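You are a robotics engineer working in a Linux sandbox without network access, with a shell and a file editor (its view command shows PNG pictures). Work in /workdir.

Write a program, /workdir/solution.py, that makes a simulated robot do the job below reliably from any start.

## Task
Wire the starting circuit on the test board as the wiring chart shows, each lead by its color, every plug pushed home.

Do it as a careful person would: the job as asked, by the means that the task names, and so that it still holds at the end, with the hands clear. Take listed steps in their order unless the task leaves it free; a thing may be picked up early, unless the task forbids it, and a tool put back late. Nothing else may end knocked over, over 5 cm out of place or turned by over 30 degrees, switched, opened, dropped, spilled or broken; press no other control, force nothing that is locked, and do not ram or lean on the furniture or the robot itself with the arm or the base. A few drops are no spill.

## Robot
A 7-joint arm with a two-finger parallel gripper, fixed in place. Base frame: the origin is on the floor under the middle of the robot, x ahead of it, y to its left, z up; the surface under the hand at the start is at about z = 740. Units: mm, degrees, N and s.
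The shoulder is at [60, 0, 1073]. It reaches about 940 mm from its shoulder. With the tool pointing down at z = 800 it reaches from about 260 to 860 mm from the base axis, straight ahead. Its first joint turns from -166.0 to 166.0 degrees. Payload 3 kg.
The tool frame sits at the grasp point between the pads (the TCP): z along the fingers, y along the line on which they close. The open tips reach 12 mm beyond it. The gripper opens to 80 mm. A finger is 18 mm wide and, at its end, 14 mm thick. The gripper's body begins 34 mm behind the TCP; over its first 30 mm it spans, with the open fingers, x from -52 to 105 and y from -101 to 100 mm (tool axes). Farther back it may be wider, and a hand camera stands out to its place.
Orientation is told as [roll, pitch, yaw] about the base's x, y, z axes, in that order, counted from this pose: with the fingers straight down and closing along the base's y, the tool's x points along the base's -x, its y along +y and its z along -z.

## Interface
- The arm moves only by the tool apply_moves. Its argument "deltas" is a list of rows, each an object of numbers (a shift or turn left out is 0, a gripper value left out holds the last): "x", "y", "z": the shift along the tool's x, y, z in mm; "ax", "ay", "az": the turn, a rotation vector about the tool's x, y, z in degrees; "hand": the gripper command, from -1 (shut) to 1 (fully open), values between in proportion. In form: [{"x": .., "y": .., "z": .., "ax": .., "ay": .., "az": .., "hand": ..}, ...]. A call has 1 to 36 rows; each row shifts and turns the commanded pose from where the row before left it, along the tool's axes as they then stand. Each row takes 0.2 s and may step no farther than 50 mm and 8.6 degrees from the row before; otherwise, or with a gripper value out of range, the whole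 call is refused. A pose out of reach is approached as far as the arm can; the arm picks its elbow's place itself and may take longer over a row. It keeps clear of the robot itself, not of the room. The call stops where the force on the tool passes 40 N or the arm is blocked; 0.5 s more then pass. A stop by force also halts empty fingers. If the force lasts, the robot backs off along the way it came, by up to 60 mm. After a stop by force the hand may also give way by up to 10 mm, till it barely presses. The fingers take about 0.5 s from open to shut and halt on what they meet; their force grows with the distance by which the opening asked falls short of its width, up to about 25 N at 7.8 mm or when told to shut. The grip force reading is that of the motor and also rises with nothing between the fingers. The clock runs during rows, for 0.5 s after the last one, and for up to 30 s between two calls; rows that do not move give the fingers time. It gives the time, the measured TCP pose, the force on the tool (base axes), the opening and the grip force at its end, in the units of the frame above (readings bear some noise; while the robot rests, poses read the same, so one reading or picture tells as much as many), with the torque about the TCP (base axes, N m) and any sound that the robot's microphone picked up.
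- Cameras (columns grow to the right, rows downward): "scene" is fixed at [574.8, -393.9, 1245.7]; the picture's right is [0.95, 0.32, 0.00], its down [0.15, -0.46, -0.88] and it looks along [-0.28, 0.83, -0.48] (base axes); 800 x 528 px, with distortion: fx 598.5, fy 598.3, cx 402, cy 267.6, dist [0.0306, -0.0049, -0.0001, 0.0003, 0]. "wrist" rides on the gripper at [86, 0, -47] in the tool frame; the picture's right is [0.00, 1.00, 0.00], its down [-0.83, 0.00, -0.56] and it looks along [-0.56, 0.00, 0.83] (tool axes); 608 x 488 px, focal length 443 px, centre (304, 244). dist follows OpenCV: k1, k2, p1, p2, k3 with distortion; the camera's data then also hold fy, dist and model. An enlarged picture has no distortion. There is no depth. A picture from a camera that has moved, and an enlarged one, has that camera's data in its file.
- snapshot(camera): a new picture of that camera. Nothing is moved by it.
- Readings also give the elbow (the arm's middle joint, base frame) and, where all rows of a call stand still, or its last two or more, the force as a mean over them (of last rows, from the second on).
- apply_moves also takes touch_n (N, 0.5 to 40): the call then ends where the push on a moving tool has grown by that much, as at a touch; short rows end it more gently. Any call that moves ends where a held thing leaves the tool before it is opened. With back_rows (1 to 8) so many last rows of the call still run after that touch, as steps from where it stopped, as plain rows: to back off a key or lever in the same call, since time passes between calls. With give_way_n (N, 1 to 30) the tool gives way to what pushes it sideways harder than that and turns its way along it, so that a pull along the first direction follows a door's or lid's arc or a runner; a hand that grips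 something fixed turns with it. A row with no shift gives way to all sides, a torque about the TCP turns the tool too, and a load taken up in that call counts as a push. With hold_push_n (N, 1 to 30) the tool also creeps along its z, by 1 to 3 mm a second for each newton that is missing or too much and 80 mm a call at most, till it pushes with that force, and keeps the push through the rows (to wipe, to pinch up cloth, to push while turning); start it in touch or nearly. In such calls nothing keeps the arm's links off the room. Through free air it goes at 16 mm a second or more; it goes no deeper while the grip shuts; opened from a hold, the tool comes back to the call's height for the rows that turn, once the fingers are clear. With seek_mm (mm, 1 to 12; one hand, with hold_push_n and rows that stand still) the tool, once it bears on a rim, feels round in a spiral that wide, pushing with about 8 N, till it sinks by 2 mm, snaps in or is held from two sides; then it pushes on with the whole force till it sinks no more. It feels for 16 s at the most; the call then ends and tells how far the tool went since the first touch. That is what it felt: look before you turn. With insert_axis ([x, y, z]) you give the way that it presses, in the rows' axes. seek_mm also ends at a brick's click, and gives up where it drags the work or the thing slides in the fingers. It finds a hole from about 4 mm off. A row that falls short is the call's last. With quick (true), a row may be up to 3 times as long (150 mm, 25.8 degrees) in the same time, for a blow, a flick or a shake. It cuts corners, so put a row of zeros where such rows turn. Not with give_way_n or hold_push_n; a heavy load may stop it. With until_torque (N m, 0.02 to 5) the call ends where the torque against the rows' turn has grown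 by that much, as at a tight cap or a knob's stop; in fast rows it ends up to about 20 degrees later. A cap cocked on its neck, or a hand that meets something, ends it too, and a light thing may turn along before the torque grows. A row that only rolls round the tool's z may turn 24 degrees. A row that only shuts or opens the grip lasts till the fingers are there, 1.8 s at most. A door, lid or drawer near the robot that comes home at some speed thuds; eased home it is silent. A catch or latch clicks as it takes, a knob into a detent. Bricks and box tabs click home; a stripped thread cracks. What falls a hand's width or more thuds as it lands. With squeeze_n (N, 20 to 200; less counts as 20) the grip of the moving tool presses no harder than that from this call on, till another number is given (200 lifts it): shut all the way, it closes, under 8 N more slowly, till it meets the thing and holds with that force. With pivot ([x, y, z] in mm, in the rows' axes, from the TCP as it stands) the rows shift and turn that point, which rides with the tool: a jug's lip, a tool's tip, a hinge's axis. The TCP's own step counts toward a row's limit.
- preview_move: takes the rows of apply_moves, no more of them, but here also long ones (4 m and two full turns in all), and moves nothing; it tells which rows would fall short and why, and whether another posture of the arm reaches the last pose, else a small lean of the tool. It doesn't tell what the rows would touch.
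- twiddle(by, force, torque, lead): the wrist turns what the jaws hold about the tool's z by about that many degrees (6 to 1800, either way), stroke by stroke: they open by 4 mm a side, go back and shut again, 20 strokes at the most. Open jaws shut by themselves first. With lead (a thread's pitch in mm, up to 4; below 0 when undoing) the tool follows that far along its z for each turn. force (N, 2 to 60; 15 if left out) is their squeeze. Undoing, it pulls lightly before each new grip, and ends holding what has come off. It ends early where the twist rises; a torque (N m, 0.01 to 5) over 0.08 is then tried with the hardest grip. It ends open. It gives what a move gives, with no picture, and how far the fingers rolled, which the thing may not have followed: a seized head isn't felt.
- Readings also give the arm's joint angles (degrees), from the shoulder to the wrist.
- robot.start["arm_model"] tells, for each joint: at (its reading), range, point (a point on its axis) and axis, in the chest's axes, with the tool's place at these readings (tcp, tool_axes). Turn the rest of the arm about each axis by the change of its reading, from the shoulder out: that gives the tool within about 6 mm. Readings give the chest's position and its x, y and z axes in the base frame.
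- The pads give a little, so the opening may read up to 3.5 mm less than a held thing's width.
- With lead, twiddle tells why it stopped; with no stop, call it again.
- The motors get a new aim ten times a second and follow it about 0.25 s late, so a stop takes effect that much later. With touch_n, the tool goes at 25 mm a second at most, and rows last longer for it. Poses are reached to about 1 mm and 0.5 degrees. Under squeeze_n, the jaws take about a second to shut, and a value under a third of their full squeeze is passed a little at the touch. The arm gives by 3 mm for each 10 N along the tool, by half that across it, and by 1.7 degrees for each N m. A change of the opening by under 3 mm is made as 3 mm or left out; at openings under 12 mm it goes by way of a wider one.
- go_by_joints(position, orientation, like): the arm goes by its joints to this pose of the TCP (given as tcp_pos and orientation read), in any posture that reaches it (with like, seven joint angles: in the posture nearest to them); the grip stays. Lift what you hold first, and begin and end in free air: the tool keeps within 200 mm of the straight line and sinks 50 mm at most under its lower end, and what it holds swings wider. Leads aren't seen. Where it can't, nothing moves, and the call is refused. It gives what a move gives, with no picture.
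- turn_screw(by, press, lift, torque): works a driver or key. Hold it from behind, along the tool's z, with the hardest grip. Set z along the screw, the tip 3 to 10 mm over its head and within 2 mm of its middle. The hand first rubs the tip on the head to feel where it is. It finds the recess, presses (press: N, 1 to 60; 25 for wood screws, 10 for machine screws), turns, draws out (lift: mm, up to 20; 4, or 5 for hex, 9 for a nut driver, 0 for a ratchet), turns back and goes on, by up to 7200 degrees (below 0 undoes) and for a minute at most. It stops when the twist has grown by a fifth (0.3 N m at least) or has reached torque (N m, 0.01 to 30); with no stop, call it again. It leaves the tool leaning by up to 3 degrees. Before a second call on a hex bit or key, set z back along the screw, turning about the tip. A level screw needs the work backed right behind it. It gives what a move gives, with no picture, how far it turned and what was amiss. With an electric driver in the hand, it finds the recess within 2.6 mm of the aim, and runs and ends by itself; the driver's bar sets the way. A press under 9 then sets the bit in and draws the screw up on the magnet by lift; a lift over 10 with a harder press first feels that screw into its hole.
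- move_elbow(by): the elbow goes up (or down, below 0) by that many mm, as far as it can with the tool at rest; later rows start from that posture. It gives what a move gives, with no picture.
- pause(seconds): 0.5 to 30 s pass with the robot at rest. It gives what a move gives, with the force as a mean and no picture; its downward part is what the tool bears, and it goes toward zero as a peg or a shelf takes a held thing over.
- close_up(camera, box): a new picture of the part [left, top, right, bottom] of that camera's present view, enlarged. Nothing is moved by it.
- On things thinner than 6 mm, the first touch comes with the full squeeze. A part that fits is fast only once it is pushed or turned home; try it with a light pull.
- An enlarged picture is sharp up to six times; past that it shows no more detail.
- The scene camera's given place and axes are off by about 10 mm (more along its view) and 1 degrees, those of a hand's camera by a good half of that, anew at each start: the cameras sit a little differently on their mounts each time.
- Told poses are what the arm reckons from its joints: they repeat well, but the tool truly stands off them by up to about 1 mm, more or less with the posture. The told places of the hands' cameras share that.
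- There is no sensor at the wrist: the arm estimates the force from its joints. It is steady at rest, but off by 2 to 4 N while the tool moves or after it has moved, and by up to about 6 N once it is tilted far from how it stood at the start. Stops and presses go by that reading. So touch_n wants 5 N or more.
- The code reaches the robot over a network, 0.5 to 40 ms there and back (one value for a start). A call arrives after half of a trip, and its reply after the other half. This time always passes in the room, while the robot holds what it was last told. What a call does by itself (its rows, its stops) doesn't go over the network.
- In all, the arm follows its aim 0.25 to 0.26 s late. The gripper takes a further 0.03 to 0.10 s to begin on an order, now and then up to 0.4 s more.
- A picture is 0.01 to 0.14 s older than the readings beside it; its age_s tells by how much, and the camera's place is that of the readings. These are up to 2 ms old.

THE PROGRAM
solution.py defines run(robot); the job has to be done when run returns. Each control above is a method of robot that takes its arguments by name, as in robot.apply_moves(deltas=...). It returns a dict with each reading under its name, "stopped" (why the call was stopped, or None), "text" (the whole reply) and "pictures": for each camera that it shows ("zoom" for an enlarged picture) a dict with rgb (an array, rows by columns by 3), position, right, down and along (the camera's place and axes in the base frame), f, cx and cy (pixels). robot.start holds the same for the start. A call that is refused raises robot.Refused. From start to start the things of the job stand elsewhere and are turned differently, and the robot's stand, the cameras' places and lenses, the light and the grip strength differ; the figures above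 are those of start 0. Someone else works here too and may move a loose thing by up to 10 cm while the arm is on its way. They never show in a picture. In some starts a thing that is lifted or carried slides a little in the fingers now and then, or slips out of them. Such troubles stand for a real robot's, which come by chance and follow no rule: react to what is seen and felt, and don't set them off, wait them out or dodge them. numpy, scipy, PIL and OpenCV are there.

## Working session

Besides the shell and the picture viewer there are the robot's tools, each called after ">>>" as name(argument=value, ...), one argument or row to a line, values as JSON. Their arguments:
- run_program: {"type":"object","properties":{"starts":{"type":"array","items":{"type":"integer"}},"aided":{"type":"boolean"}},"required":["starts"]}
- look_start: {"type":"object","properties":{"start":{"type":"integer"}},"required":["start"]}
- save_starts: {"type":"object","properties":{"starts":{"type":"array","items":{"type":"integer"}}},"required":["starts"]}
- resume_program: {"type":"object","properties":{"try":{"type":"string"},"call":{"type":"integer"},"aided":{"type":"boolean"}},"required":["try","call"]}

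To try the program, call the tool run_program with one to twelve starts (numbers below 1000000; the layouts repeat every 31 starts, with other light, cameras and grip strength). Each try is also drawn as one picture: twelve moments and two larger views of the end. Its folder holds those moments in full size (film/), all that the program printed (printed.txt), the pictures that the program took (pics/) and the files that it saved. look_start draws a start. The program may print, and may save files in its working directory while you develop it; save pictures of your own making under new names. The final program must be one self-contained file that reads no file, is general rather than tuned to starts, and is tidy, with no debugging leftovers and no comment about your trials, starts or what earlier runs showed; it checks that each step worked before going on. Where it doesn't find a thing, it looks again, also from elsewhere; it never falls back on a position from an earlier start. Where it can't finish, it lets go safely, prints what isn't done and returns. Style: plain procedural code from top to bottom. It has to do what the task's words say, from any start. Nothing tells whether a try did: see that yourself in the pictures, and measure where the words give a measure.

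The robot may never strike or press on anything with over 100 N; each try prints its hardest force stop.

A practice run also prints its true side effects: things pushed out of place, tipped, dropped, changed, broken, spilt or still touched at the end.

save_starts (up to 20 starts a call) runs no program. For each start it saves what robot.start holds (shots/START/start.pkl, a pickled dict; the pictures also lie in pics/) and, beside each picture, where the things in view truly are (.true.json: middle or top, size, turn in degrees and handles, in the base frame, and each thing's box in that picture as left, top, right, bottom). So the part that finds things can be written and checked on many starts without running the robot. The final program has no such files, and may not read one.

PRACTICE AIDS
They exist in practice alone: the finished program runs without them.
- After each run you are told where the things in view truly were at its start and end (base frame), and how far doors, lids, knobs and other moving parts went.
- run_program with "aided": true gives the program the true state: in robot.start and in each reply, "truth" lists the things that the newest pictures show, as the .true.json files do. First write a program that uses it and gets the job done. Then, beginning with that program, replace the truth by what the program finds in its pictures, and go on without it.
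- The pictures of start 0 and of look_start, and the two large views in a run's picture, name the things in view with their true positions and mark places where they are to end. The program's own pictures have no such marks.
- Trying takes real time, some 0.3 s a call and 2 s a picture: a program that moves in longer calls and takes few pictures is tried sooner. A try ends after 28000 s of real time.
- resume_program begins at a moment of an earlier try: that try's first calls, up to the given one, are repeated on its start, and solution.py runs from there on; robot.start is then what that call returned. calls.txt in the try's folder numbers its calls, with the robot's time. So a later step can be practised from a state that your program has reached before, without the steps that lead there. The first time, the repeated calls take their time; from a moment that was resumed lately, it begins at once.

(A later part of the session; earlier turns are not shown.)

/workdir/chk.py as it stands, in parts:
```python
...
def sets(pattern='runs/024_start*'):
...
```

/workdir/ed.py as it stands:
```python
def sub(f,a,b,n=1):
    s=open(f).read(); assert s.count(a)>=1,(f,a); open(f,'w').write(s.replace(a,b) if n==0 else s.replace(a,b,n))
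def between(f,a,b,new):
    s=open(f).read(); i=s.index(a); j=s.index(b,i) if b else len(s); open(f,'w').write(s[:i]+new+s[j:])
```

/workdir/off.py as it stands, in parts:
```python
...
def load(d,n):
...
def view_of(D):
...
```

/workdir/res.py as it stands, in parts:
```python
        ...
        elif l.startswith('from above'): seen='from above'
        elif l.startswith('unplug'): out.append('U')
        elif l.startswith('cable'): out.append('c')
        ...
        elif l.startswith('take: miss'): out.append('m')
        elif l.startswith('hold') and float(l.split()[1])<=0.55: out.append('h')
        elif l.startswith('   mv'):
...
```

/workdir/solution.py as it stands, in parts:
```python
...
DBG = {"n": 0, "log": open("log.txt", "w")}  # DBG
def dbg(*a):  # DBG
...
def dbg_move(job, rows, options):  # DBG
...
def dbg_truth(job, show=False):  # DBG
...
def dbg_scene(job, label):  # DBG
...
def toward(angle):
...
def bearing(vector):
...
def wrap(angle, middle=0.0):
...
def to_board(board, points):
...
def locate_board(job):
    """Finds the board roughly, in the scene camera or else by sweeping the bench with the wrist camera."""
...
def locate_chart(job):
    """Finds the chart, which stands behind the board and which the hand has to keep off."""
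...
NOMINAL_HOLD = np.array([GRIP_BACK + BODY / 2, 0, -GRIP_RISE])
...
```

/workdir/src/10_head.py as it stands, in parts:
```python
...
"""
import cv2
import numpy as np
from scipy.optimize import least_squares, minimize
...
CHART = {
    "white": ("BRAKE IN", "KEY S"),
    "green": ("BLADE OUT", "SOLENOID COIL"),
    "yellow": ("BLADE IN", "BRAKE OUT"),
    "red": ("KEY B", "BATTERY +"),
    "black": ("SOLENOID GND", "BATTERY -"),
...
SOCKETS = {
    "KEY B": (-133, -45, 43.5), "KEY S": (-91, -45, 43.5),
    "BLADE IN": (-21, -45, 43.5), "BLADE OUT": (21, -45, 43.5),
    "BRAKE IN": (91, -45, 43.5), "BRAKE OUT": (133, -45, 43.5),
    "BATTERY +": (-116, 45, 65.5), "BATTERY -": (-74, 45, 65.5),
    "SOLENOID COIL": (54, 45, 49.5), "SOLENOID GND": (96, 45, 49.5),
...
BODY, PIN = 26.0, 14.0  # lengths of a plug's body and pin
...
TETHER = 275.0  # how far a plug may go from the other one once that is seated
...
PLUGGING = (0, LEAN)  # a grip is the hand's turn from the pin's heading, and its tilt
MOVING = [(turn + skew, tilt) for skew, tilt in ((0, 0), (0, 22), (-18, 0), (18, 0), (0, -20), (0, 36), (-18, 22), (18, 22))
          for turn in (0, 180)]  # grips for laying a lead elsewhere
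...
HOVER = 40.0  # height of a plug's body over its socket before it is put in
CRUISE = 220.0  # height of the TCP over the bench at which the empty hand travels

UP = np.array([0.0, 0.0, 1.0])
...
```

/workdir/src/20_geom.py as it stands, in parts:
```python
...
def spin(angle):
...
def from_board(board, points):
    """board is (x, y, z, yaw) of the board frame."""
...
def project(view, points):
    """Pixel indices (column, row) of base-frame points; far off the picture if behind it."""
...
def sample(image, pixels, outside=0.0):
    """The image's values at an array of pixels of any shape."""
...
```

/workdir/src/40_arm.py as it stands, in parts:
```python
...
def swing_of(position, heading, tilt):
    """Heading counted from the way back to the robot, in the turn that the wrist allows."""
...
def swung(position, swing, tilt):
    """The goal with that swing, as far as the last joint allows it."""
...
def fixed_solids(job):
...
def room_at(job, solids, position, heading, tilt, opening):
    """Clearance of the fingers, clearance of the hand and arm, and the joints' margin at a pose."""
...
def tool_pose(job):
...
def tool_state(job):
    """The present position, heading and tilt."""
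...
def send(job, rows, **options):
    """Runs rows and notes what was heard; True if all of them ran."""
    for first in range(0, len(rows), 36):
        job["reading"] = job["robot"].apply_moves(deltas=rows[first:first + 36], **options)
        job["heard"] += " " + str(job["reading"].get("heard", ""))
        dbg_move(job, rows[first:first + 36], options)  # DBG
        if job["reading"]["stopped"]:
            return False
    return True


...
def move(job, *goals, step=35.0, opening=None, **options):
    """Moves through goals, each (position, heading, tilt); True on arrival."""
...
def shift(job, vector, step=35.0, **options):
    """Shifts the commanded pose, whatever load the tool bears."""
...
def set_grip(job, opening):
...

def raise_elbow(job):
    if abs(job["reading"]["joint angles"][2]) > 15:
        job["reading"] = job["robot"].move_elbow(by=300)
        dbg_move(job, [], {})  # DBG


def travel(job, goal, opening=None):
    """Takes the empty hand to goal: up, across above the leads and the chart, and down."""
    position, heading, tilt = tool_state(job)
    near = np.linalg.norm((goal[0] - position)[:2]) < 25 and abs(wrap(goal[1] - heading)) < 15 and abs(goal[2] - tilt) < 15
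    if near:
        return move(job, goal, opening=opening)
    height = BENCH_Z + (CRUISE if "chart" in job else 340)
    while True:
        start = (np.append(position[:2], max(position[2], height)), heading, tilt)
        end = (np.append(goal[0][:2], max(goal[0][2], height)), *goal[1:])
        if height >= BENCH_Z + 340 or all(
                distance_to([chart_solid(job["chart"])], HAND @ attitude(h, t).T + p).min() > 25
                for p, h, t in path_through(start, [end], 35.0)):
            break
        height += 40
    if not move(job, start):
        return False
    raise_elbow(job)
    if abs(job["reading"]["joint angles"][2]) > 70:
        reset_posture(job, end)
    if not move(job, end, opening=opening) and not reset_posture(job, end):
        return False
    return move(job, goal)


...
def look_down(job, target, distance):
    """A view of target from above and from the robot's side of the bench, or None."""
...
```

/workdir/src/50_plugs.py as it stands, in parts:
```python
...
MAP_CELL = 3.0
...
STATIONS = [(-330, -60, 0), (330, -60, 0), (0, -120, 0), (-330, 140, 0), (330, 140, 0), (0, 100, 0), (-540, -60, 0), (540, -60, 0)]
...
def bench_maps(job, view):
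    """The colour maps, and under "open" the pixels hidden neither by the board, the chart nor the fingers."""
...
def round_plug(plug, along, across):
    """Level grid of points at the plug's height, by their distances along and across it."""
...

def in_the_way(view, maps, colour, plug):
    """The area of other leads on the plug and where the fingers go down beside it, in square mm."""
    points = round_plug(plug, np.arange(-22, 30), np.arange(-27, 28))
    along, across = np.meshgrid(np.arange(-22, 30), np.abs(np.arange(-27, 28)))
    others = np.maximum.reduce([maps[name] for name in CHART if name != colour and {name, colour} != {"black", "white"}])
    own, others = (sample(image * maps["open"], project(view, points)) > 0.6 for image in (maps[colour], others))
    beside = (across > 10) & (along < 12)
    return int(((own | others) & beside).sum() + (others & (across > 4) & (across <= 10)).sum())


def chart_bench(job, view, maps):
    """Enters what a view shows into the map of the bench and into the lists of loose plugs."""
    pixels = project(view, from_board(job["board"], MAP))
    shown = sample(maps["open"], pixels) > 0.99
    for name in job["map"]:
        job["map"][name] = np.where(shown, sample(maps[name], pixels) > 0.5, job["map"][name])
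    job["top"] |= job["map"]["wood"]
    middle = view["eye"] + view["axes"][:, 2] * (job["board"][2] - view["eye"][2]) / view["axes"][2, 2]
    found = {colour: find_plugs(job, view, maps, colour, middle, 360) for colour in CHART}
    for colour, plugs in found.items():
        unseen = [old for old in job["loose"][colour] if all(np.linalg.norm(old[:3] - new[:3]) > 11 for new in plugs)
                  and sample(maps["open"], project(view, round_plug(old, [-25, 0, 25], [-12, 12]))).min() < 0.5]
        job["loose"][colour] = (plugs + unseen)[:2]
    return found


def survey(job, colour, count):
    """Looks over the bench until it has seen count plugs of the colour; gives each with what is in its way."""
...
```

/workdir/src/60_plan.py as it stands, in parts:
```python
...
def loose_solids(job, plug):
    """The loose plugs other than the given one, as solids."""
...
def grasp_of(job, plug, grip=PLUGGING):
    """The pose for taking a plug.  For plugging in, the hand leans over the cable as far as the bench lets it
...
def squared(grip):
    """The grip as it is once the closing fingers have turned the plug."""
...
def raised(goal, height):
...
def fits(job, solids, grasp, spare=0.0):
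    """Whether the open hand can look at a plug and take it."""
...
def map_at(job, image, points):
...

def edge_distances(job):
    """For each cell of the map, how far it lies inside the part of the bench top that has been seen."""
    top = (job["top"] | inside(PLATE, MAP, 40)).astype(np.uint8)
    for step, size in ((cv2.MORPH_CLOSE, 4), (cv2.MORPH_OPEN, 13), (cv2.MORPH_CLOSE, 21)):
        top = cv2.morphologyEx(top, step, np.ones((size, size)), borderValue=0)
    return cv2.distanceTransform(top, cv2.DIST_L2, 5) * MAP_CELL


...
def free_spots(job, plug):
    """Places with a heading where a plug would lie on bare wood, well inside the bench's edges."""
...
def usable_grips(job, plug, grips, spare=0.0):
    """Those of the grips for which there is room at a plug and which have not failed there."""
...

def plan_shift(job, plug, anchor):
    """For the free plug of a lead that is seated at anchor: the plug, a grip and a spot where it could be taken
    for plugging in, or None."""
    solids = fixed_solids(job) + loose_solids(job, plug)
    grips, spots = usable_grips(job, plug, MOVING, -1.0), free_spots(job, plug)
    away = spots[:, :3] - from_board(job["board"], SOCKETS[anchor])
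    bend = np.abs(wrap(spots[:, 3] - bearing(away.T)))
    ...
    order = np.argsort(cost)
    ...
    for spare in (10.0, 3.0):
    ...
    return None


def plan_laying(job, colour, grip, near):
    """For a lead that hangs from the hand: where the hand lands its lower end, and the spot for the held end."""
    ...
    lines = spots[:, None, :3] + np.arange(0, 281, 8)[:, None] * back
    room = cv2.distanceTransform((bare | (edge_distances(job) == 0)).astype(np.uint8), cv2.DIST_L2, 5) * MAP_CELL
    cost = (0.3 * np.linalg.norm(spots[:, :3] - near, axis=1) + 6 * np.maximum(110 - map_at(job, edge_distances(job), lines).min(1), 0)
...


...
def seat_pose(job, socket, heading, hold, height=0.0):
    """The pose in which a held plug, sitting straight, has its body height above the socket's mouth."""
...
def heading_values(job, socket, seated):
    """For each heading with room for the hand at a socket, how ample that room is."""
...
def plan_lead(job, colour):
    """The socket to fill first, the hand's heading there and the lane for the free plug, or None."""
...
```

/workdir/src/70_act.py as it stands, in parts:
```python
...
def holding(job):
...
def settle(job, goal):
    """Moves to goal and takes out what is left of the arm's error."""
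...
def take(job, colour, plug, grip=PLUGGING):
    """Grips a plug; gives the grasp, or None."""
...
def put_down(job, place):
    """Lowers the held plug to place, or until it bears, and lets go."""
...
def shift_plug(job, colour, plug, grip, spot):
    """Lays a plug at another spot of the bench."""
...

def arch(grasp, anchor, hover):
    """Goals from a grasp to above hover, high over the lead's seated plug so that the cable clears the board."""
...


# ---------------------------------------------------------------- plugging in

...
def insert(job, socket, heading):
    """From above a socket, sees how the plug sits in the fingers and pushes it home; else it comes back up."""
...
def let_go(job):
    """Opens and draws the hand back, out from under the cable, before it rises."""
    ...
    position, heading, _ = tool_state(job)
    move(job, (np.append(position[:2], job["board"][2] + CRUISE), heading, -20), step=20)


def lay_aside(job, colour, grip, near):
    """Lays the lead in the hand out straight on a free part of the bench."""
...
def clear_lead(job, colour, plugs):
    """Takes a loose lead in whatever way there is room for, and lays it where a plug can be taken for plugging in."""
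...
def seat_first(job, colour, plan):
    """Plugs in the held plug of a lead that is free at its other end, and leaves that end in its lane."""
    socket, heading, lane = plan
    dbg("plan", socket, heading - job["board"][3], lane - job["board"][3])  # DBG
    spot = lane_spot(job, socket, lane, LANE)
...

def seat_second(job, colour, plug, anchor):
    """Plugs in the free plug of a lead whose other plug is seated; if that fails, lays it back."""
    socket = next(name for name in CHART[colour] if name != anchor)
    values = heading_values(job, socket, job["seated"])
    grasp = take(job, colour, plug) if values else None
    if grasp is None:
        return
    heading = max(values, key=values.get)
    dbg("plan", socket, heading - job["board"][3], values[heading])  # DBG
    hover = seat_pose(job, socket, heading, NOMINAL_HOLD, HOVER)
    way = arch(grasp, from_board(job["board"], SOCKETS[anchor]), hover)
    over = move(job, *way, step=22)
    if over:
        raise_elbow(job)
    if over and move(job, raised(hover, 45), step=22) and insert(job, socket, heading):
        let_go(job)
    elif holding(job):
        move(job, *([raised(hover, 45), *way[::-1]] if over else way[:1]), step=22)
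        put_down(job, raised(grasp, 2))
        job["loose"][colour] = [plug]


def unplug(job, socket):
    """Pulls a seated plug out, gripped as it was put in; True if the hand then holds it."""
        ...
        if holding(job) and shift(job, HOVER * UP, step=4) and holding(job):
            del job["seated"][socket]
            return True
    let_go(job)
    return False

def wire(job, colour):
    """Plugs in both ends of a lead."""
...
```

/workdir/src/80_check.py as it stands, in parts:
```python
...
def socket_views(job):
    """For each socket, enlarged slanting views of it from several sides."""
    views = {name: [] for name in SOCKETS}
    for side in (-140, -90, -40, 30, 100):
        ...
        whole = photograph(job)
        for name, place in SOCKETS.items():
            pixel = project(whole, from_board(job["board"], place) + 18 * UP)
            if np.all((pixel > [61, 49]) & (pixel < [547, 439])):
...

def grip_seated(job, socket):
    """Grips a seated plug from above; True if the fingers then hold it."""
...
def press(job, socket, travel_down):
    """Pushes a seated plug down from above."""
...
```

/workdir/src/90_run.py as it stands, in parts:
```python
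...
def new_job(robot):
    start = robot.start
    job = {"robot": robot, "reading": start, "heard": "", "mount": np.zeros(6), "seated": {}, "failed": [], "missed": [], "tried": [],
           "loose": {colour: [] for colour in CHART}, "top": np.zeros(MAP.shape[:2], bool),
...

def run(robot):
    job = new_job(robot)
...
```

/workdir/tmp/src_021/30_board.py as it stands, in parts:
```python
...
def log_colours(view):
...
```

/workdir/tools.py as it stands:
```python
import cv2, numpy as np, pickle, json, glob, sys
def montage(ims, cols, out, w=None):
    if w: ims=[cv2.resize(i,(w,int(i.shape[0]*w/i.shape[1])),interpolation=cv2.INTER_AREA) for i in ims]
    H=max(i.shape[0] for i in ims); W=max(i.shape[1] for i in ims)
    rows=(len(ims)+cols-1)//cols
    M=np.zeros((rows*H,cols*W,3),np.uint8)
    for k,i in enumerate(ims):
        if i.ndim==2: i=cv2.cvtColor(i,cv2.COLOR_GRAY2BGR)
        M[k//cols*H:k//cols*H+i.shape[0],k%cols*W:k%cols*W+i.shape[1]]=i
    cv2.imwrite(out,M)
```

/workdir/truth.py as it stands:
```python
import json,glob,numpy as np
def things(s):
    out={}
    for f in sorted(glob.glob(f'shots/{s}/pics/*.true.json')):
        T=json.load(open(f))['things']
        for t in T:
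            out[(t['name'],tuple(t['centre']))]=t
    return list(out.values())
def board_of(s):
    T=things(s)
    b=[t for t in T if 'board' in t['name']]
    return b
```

View /workdir/tmp/m1.png

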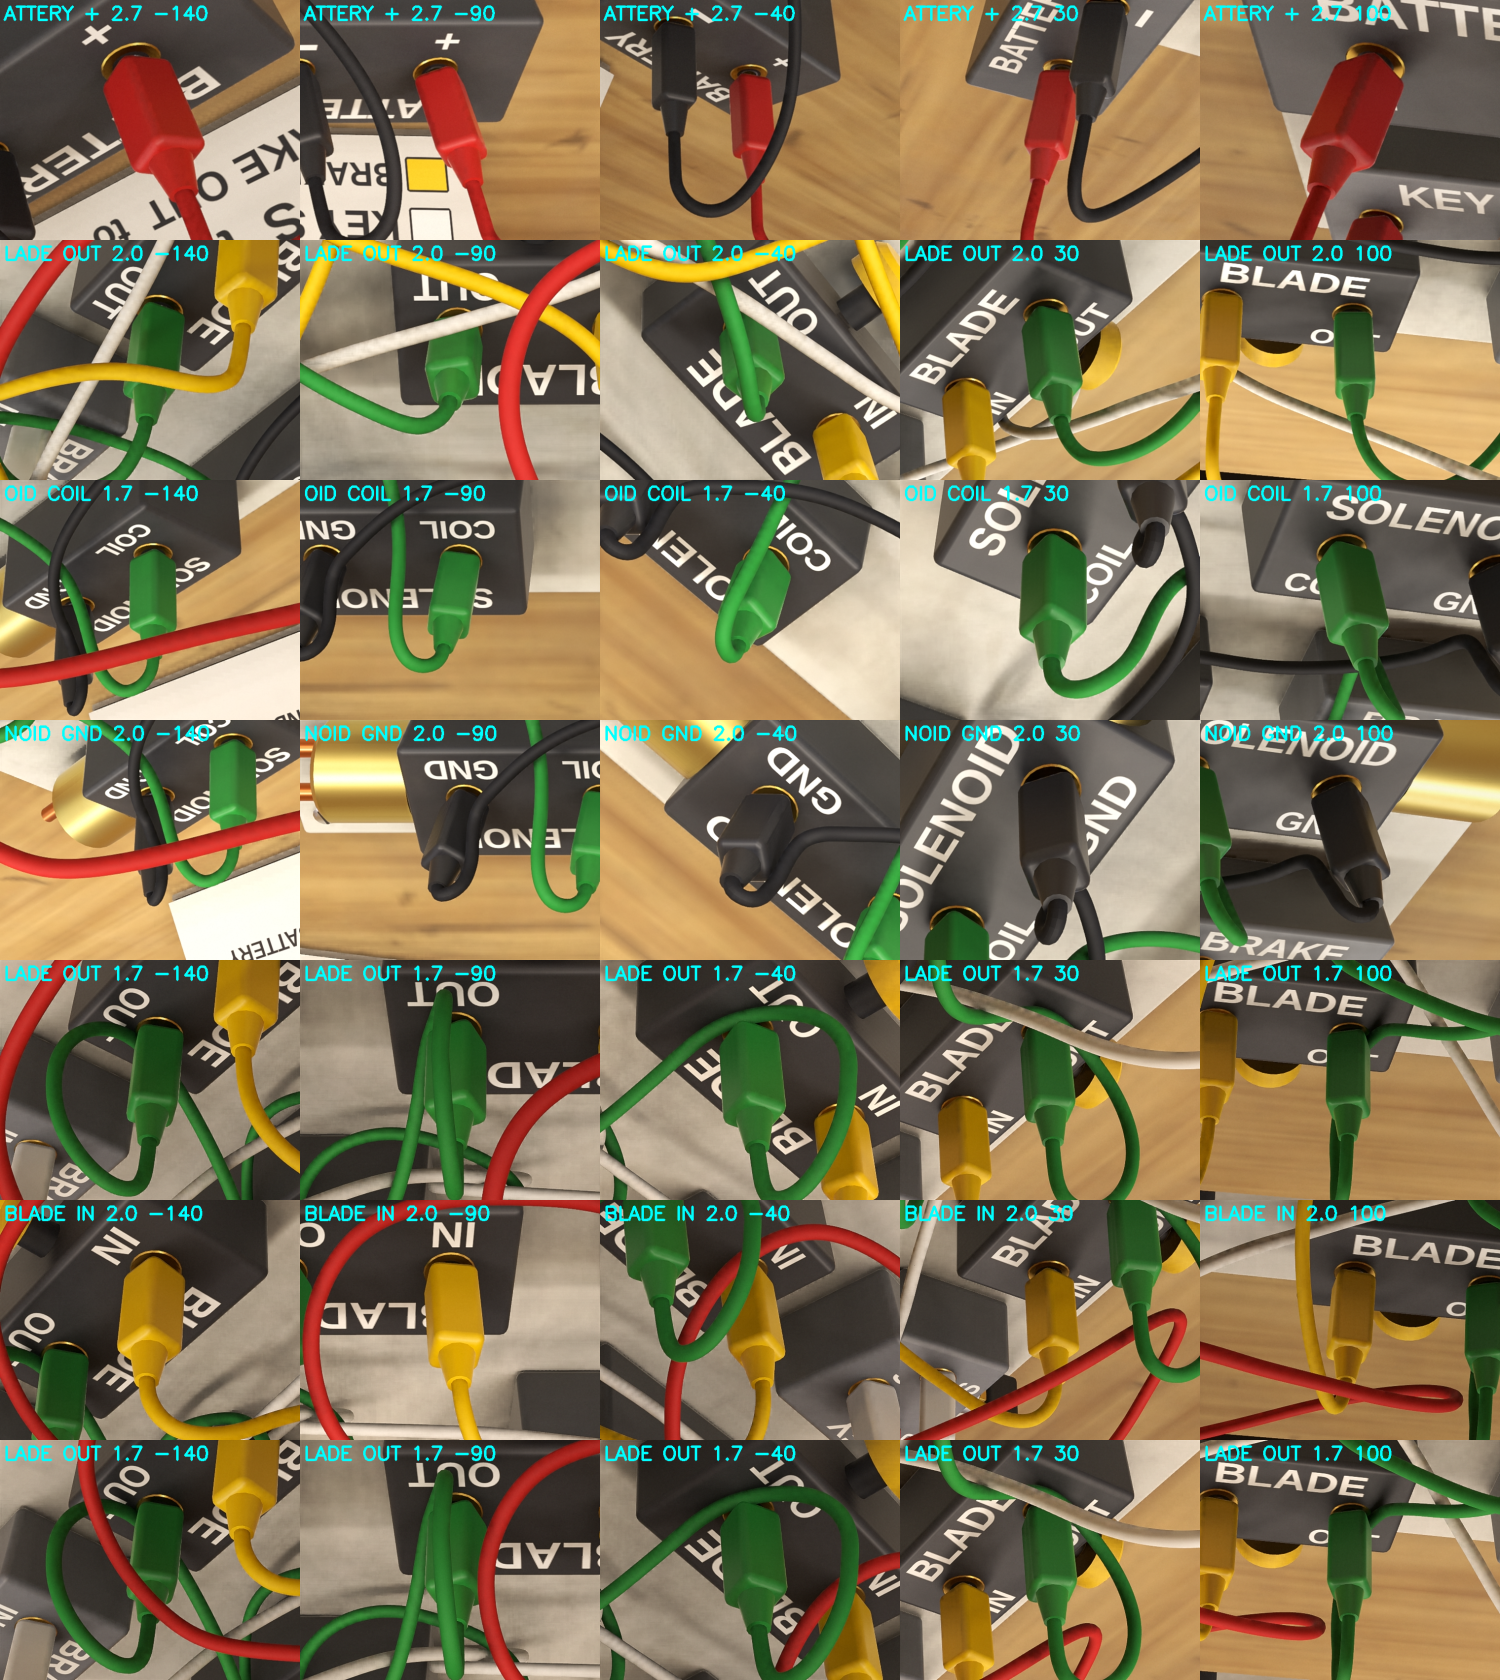

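```bash
cd /workdir && python - <<'E'
from ed import *
sub('src/80_check.py','def grip_seated(','''def standing_outline(eye, foot, yaw):
    """Points on the ends of an upright plug's body and on its sides as eye sees them, and their outward directions."""
    axes, half, points, normals = spin(yaw), np.array([4.5, 4.5, BODY / 2 - 1.5]), [], []
    sight = (eye - foot - BODY / 2 * UP) @ axes
    for edge, one, other in ((0, 1, 2), (1, 2, 0), (2, 0, 1)):
        for side in (-1, 1):
            middle = np.zeros(3)
            middle[[one, other]] = side * np.sign(sight[[one, other]]) * [1, -1] * half[[one, other]]
            normal = np.cross(np.eye(3)[edge], sight)
            normal *= np.sign(normal @ middle) / np.linalg.norm(normal)
            points += [middle + 1.5 * normal + share * half[edge] * np.eye(3)[edge] for share in np.linspace(-1, 1, 10)]
            normals += [normal] * 10
    return foot + BODY / 2 * UP + np.array(points) @ axes.T, np.array(normals) @ axes.T


def plug_height(job, socket, views):
    """How far the plug in a socket stands above home: (how sharply its outline shows there, height)."""
    foot = from_board(job["board"], SOCKETS[socket])
    images = [cv2.GaussianBlur(log_colours(view), (0, 0), 1.2) for view in views]

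    def best_of(yaws, shifts):
        scores = np.zeros((len(yaws), len(shifts)))
        for view, image in zip(views, images):
            points, normals = np.moveaxis([standing_outline(view["eye"], foot, yaw) for yaw in yaws], 1, 0)
            inner, outer = (sample(image, project(view, (points + gap * normals)[:, None] + shifts[:, None])) for gap in (-0.35, 0.35))
            scores += np.sqrt(np.minimum(np.linalg.norm(inner - outer, axis=3) / 0.6, 1.0)).mean(2) / len(views)
        row, column = np.unravel_index(scores.argmax(), scores.shape)
        return scores.max(), yaws[row], shifts[column]

    near = [-0.5, 0, 0.5]
    _, yaw, offset = best_of(np.arange(0, 90, 8), np.array([(x, y, z) for x in near for y in near for z in np.arange(-2, 12, 0.5)]))
    near = np.arange(-0.6, 0.7, 0.2)
    score, yaw, offset = best_of(yaw + np.array([-4, 0, 4]), offset + [(x, y, z) for x in near for y in near for z in near])
    return score, offset[2], offset, yaw


def grip_seated(''')
E
cat > t_chk.py <<'E'
from off import *
from chk import sets
from multiprocessing import Pool
S=sets(*sys.argv[1:2])
def f(s):
    cv2.setNumThreads(1)
    Ds=[load(s[0],n) for _,n in s[3]]; t=time.time()
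    return plug_height(Ds[0]['job'],s[1],[view_of(D) for D in Ds]),time.time()-t
with Pool(2) as p: R=p.map(f,S)
pickle.dump((S,R),open('tmp/chk.pkl','wb'))
for k in range(0,len(S),10):
    med=np.median([r[0][1] for r in R[k:k+10]])
    print(S[k][0][-7:],'med %.1f'%med,' '.join('%s%.1f(%d)'%('' if s[2] is not None and abs(s[2])<0.4 else '[%s]'%(None if s[2] is None else round(s[2],1)),r[0][1]-med,100*r[0][0]) for s,r in zip(S[k:k+10],R[k:k+10])))
print(np.mean([r[1] for r in R]))
E
python t_chk.py
```

```text
start10 med 0.1 -0.1(82) 0.1(75) -0.1(84) 0.1(83) 0.6(79) 0.1(85) -0.1(84) -0.1(77) 0.1(86) -0.2(82)
start10 med 0.5 [1.0]0.7(82) -0.2(76) -0.3(84) -0.5(83) 0.2(78) -0.3(86) [2.7]2.2(83) [1.0]0.5(80) -0.7(87) [0.7]0.2(81)
start12 med 0.4 0.2(83) 0.5(72) -0.2(89) 0.2(78) 0.2(77) -0.1(81) 0.0(85) -0.1(75) -0.0(86) -0.8(79)
start12 med 0.8 -0.3(80) 0.1(71) -0.1(86) [2.0]1.7(78) [1.0]0.9(76) -0.9(80) -0.4(83) -0.8(74) [1.7]1.0(81) [2.0]0.8(72)
start13 med 0.3 -0.2(81) 0.3(71) -0.2(85) [1.7]2.0(78) 0.0(76) -0.1(85) -0.0(80) -0.2(81) 0.0(81) 0.3(78)
start13 med 0.5 -0.1(82) -0.4(71) [2.0]2.0(84) [1.7]1.9(78) 0.0(76) [1.3]1.5(84) -0.2(79) [2.3]2.3(77) 0.0(80) 0.0(78)
start14 med 0.2 0.0(79) 0.3(76) 0.3(78) 0.3(77) 0.3(76) 0.0(85) -0.2(83) -0.2(76) -0.2(82) -0.1(80)
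start14 med 0.4 [2.0]1.9(82) -0.1(73) 0.1(80) -0.1(78) 0.1(74) -0.2(85) [1.0]0.9(84) -0.2(78) [3.0]2.9(78) -1.3(78)
_start8 med -0.1 -0.2(79) 0.4(73) 0.3(83) 0.2(80) 0.2(72) -0.7(84) -0.3(81) -0.8(76) 0.3(82) [None]-1.4(47)
_start8 med 0.1 -0.4(79) [1.0]1.4(74) [0.7]0.8(86) 0.1(78) -0.1(77) [2.0]1.7(84) -0.4(78) -0.6(76) 0.1(84) [None]-1.9(54)
_start9 med 0.6 -0.1(85) 0.4(77) 0.0(81) 0.1(83) 0.0(72) 0.1(82) -0.3(82) -0.3(79) -0.1(80) 0.0(81)
_start9 med 0.7 0.0(83) 0.0(73) -0.2(83) 0.0(82) [3.0]2.9(76) 0.3(84) 0.0(83) -0.4(80) 0.0(80) -0.2(81)
0.20034701228141785
```

```bash
cd /workdir
python - <<'E'
from ed import *
sub('src/10_head.py','CRUISE = 220.0','CRUISE = 245.0')
# arm
sub('src/40_arm.py','''        dbg_move(job, rows[first:first + 36], options)  # DBG
''','''        job["popped"] |= "pop" in str(job["reading"].get("heard", ""))
        dbg_move(job, rows[first:first + 36], options)  # DBG
''')
between('src/40_arm.py','def raise_elbow(','def travel(','''def raise_elbow(job):
    if abs(job["reading"]["joint angles"][2]) > 15:
        with suppress(job["robot"].Refused):
            job["reading"] = job["robot"].move_elbow(by=300)
        dbg_move(job, [], {})  # DBG


def rise(job, goal):
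    """Moves up to goal; where the arm is too folded or too stretched for that, it makes room as well."""
    outward = toward(bearing(goal[0])) * (100 if np.linalg.norm(goal[0][:2]) < 550 else -60)
    return move(job, goal, step=25) or move(job, (goal[0] + outward, goal[1], 0.0), step=25)


''')
sub('src/40_arm.py','''    if not move(job, start):
        return False
    raise_elbow(job)
    if abs(job["reading"]["joint angles"][2]) > 70:
''','''    risen = rise(job, start)
    raise_elbow(job)
    if not risen or abs(job["reading"]["joint angles"][2]) > 70:
''')
sub('src/10_head.py','import cv2\n','from contextlib import suppress\n\nimport cv2\n')
sub('src/70_act.py','''    move(job, (np.append(position[:2], job["board"][2] + CRUISE), heading, -20), step=20)''','''    rise(job, (np.append(position[:2], job["board"][2] + CRUISE), heading, -20))''')
# in the way
between('src/50_plugs.py','def in_the_way(','def chart_bench(','''def in_the_way(view, maps, colour, plug):
    """The area of cables across the plug and where the finger tips go down beside it, in square mm; those near by count a little."""
    points = round_plug(plug, np.arange(-22, 30), np.arange(-27, 28))
    along, across = np.meshgrid(np.arange(-22, 30), np.abs(np.arange(-27, 28)))
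    others = np.maximum.reduce([maps[name] for name in CHART if name != colour and {name, colour} != {"black", "white"}])
    own, others = (sample(image * maps["open"], project(view, points)) > 0.6 for image in (maps[colour], others))
    cables = own & (across > 10) | others & (across > 6)
    crossing = others & (across < 4) & (np.abs(along) < BODY / 2)
    return (cables & (along > -13) & (along < 7)).sum() + crossing.sum() + 0.04 * cables.sum()


''')
between('src/60_plan.py','def plan_shift(','def plan_laying(','''def sprung_back(spots, plug, anchor):
    """Where a plug that is moved to each spot comes to rest: its cable takes back half of a stretch and most of a turn."""
    away, before = (spots[:, :3] - anchor) * [1, 1, 0], (plug[:3] - anchor) * [1, 1, 0]
    radius = np.linalg.norm(away, axis=1, keepdims=True)
    turn = wrap(bearing(away.T) - bearing(before) + plug[3] - spots[:, 3])
    return np.column_stack([spots[:, :3] - away / radius * np.clip(0.5 * (radius - np.linalg.norm(before)), 0, 35),
                            spots[:, 3] + np.clip(0.8 * turn, -30, 30), spots[:, 4]])


def plan_shift(job, plug, socket):
    """For the free plug of a lead that is seated in socket: a grip, and a spot where it could be taken for plugging in; or None."""
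    solids, anchor = fixed_solids(job) + loose_solids(job, plug), from_board(job["board"], SOCKETS[socket])
    grips, spots = usable_grips(job, plug, MOVING, -1.0), free_spots(job, plug)
    away, sprung = spots[:, :3] - anchor, sprung_back(spots, plug, anchor)
    bend = np.abs(wrap(spots[:, 3] - bearing(away.T)))
    others = np.maximum.reduce([job["map"][colour] for colour in CHART if socket not in CHART[colour]])
    cost = np.linalg.norm(spots[:, :3] - plug[:3], axis=1) + 1.2 * np.abs(wrap(spots[:, 3] - plug[3])) + 1.5 * np.maximum(bend - 45, 0)
    cost += 150 * sum(np.linalg.norm(spots[:, :3] - old, axis=1) < 25 for old in job["tried"])
    cost += 8 * np.maximum(40 - map_at(job, distances_within(~others), sprung[:, :3]), 0)
    order = np.argsort(cost)
    order = order[(np.linalg.norm(away, axis=1) + 0.4 * bend < TETHER + 45)[order]]
    for spare, spare_after in ((10.0, 4.0), (3.0, 0.0), (3.0, None)) if grips else ():
        for spot, rest in zip(spots[order[:1200]], sprung[order[:1200]]):
            if (spare_after is None or fits(job, solids, grasp_of(job, rest), spare_after)) and fits(job, solids, grasp_of(job, spot), spare):
                for grip in grips[:4]:
                    grasp, place = grasp_of(job, plug, grip), grasp_of(job, spot, squared(grip))
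                    if abs(swing_of(*place) - swing_of(*grasp)) < 200 and fits(job, solids, place):
                        return grip, spot
    return None


''')
sub('src/60_plan.py','''def edge_distances(job):''','''def distances_within(cells):
    return cv2.distanceTransform(cells.astype(np.uint8), cv2.DIST_L2, 5) * MAP_CELL


def edge_distances(job):''')
sub('src/60_plan.py','''    return cv2.distanceTransform(top, cv2.DIST_L2, 5) * MAP_CELL''','''    return distances_within(top)''')
sub('src/60_plan.py','''cv2.distanceTransform((bare | (edge_distances(job) == 0)).astype(np.uint8), cv2.DIST_L2, 5) * MAP_CELL''','''distances_within(bare | (edge_distances(job) == 0))''')
between('src/70_act.py','def arch(','# ---------------------------------------------------------------- plugging in','''def arch(job, grasp, socket, hover, veer):
    """Goals from a grasp to above hover.  The plug rises far out, turned by veer about the socket of its lead,
    so that the cable is lifted rather than dragged under the board's fittings; then it passes high over that socket."""
    anchor = from_board(job["board"], SOCKETS[socket])
    root, out = anchor + 40 * UP, toward(bearing(grasp[0] - anchor) + veer)
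    radius, swing = TETHER - 35, swing_of(*grasp)
    far = anchor * [1, 1, 0] + np.clip(np.linalg.norm((grasp[0] - anchor)[:2]), 215, 260) * out + job["board"][2] * UP
    rising = [swung(far + 70 * UP, swing, 40), swung(far + 190 * UP, swing, 28)]
    top = np.append(hover[0][:2], root[2] + np.sqrt(radius ** 2 - np.linalg.norm((hover[0] - anchor)[:2]) ** 2))
    return [raised(grasp, 30), *[goal for goal in rising if min(room_at(job, fixed_solids(job), *goal, 12)) > 4],
            swung(root + (radius + 20) * 0.707 * (out + UP), swing, 15), swung(root + radius * UP, swing, 0), (top, hover[1], 0)]


def carry_over(job, grasp, socket, hover):
    """Carries a lead's second plug to above hover, and tries to one side and the other if the cable catches.

    Gives the way that it took, or None with the plug back above the grasp.
    """
    for veer in (0, -35, 35):
        way = arch(job, grasp, socket, hover, veer)
        if move(job, *way[:-1], step=22, touch_n=14):
            return way if move(job, way[-1], step=22) else None
        dbg("snag", veer)  # DBG
        dbg_scene(job, "snag")  # DBG
        below = [goal for goal in way[1:-1] if goal[0][2] < tool_pose(job)[0][2] - 10]
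        if not holding(job) or not move(job, *below[::-1], way[0], step=22):
            break
    return None


''')
between('src/70_act.py','def seat_second(','def unplug(','''def seat_second(job, colour, plug, anchor):
    """Plugs in the free plug of a lead whose other plug is seated; if that fails, lays it back."""
    socket = next(name for name in CHART[colour] if name != anchor)
    values = heading_values(job, socket, job["seated"])
    grasp = take(job, colour, plug) if values else None
    if grasp is None:
        return
    heading, job["lane"] = max(values, key=values.get), None
    dbg("plan", socket, heading - job["board"][3], values[heading])  # DBG
    hover = seat_pose(job, socket, heading, NOMINAL_HOLD, HOVER)
    way = carry_over(job, grasp, anchor, hover)
    if way:
        raise_elbow(job)
        if move(job, raised(hover, 45), step=22) and insert(job, socket, heading):
            let_go(job)
        elif holding(job):
            move(job, raised(hover, 45), *way[::-1], step=22)
    if socket not in job["seated"] and holding(job):
        put_down(job, raised(grasp, 2))
        job["loose"][colour] = [plug]


''')
sub('src/70_act.py','''            del job["seated"][socket]
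''','''            del job["seated"][socket]
            job["popped"] = False
''')
sub('src/70_act.py','''    socket, heading, lane = plan
    dbg("plan"''','''    socket, heading, lane = plan
    dbg("plan"''')
between('src/70_act.py','def wire(',None,'''def start_over(job, colour, socket):
    """Pulls a lead's only seated plug out and lays the lead anew."""
    dbg("unplug", socket)  # DBG
    if unplug(job, socket):
        job["failed"] += [] if job["lane"] is None else [(socket, job["lane"])]
        plan = plan_lead(job, colour)
        if plan:
            seat_first(job, colour, plan)
        else:
            lay_aside(job, colour, PLUGGING, tool_pose(job)[0])


def empty_sockets(job, colour):
    return [name for name in CHART[colour] if name not in job["seated"]]


def wire(job, colour):
    """Plugs in both ends of a lead; stops early if a plug is heard to pop out."""
    job["tried"], job["missed"], job["lane"], stalled = [], [], None, 0
    for _ in range(12):
        empty = empty_sockets(job, colour)
        if not empty or job["popped"]:
            return
        anchor = next((name for name in CHART[colour] if name not in empty), None)
        goal = from_board(job["board"], SOCKETS[empty[0]])
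        seen = sorted(survey(job, colour, len(empty)), key=lambda sight: sight[1] + 0.02 * np.linalg.norm(sight[0][:3] - goal))
        dbg("== wire", colour, empty, [round(way) for _, way in seen], "t", job["reading"]["t"])  # DBG
        ready = [plug for plug, blocked in seen if blocked < 15 and usable_grips(job, plug, [PLUGGING])]
        stalled = stalled + 1 if anchor else 0
        if anchor and ready and stalled < 6:
            seat_second(job, colour, ready[0], anchor)
        elif anchor:
            plan = plan_shift(job, seen[0][0], anchor) if seen and stalled < 4 else None
            dbg("shift", plan and (to_board(job["board"], seen[0][0][:3]).round().tolist(), round(wrap(seen[0][0][3] - job["board"][3])), plan[0], to_board(job["board"], plan[1][:3]).round().tolist(), round(wrap(plan[1][3] - job["board"][3]))))  # DBG
            if plan:
                shift_plug(job, colour, seen[0][0], *plan)
            else:
                start_over(job, colour, anchor)
                stalled = 0
        elif ready:
            plan = plan_lead(job, colour)
            if plan is None:
                return
            if take(job, colour, ready[0]):
                seat_first(job, colour, plan)
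        elif not clear_lead(job, colour, [plug for plug, _ in seen]):
            return
''')
sub('src/80_check.py','''    """For each socket, enlarged slanting views of it from several sides."""
    views = {name: [] for name in SOCKETS}''','''    """For each socket that was filled, enlarged slanting views of it from several sides."""
    views = {name: [] for name in job["seated"]}''')
sub('src/80_check.py','''        for name, place in SOCKETS.items():
            pixel = project(whole, from_board(job["board"], place) + 18 * UP)''','''        for name in views:
            pixel = project(whole, from_board(job["board"], SOCKETS[name]) + 18 * UP)''')
sub('src/80_check.py','return score, offset[2], offset, yaw','return score, offset[2]')
sub('src/80_check.py','''    score, yaw, offset = best_of(yaw +''','''    score, _, offset = best_of(yaw +''')
between('src/80_check.py','def grip_seated(',None,'''def press(job, socket):
    """Grips a seated plug from above and pushes it home; gives how far it sank, or None if there is no plug."""
    solids = fixed_solids(dict(job, seated=[name for name in job["seated"] if name != socket]))
    top = from_board(job["board"], SOCKETS[socket]) + (BODY + 1) * UP

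    def value(goal):
        fingers, hand, margin = room_at(job, solids, *goal, 24)
        askew = abs(wrap(4 * (goal[1] - job["seated"][socket]))) / 4
        return min(2 * fingers, hand, margin - 3, 14) + 0.05 * min(hand, margin, 40) - 0.1 * askew

    goal, sunk = max(((top, job["board"][3] + turn, 0.0) for turn in range(0, 360, 10)), key=value), PIN
    dbg("from above", socket, goal[1] - job["board"][3], value(goal))  # DBG
    if travel(job, raised(goal, 120), opening=24) and move(job, raised(goal, 6), step=8) and settle(job, goal):
        set_grip(job, 0)
        sunk = push_further(job) if holding(job) else None
        dbg("pressed", socket, sunk, job["reading"]["grip_width"])  # DBG
    set_grip(job, 22)
    shift(job, 130 * UP, step=10)
    return sunk


def push_further(job):
    """Pushes the held plug down until it stops, takes the load off and gives how far it sank."""
    start, asked, sunk = tool_pose(job)[0][2], 0.0, 0.0
    while asked - sunk < 5.5 and sunk < PIN and shift(job, (asked - sunk - 7.5) * UP, step=1.5):
        asked, sunk = sunk + 7.5, start - tool_pose(job)[0][2]
    shift(job, max(0.0, asked - sunk) * UP, step=3)
    return sunk


def check_board(job):
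    """Looks at every plug that was put in, presses those that stand high and strikes off those that are out.

    Gives the sockets whose plugs it could not confirm to be home.
    """
    felt, doubtful = [], []
    for attempt in range(4):
        job["popped"] = False
        seen = {name: plug_height(job, name, views) if views else (0.0, 0.0) for name, views in socket_views(job).items()}
        level = np.clip(np.percentile([height for score, height in seen.values() if score > 0.65] or [0], 35), -0.2, 0.6)
        dbg_truth(job, True); dbg("check", level, {name: "%.2f %.1f" % (score, height - level) for name, (score, height) in seen.items()})  # DBG
        doubtful = [name for name, (score, height) in seen.items()
                    if (score < 0.65 or height - level > 0.7) and (name not in felt or height - level > 1.5 and score > 0.65)]
        if not doubtful or attempt == 3:
            break
        for name in doubtful:
            sunk = press(job, name)
            if sunk is None:
                del job["seated"][name]
            elif sunk < 1.0:
                felt.append(name)
    return doubtful
''')
between('src/90_run.py','def run(',None,'''def wire_all(job):
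    """Wires lead after lead and checks the board; gives the sockets whose plugs may not be home."""
    for station in from_board(job["board"], STATIONS[:3]):
        view = look_down(job, station, 450)
        if view is not None:
            chart_bench(job, view, bench_maps(job, view))
    failures, doubtful = dict.fromkeys(CHART, 0), None
    for _ in range(20):
        todo = [colour for colour in CHART if empty_sockets(job, colour) and failures[colour] < 3]
        if todo and not job["popped"]:
            colour, doubtful = min(todo, key=failures.get), None
            wire(job, colour)
            failures[colour] += bool(empty_sockets(job, colour)) and not job["popped"]
        elif doubtful is None or job["popped"]:
            doubtful = check_board(job)
        else:
            break
    return list(job["seated"]) if doubtful is None else doubtful


def run(robot):
    job = new_job(robot)
    if not (locate_board(job) and locate_chart(job)):
        print("Nothing is wired: the board or the chart was not found.")
        return
    doubtful = wire_all(job)
    set_grip(job, 80)
    position, heading, _ = tool_state(job)
    rise(job, (np.append(position[:2], job["board"][2] + 340), heading, 0.0))
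    dbg_scene(job, "end")  # DBG
    empty = [name for name in SOCKETS if name not in job["seated"]]
    if empty or doubtful:
        print("Not done. Empty sockets:", ", ".join(empty) or "none", "- plugs that may not be home:", ", ".join(doubtful) or "none")
    else:
        print("All five leads are wired and every plug is home.")
''')
sub('src/90_run.py','''"heard": "", ''','''"heard": "", "popped": False, ''')
sub('res.py',"elif l.startswith('unplug')","elif l.startswith('snag'): out.append('[snag]')\n        elif l.startswith('check'): out.append(' C')\n        elif l.startswith('pressed'): out.append('('+l[8:].strip().replace('SOLENOID ','').rsplit(' ',1)[0]+')')\n        elif l.startswith('unplug')")
sub('res.py',"float(l.split()[1])<=0.55","float(l.split()[1])<=0.7")
sub('res.py',"[-80:])","[-80:].replace('All five leads are wired and every plug is home.','OK'))")
E
cat src/*.py > solution.py; python -c "import solution" && python -m pyflakes solution.py 2>&1 | head; rm -f log.txt
```

```text
python3.13: No module named pyflakes
```

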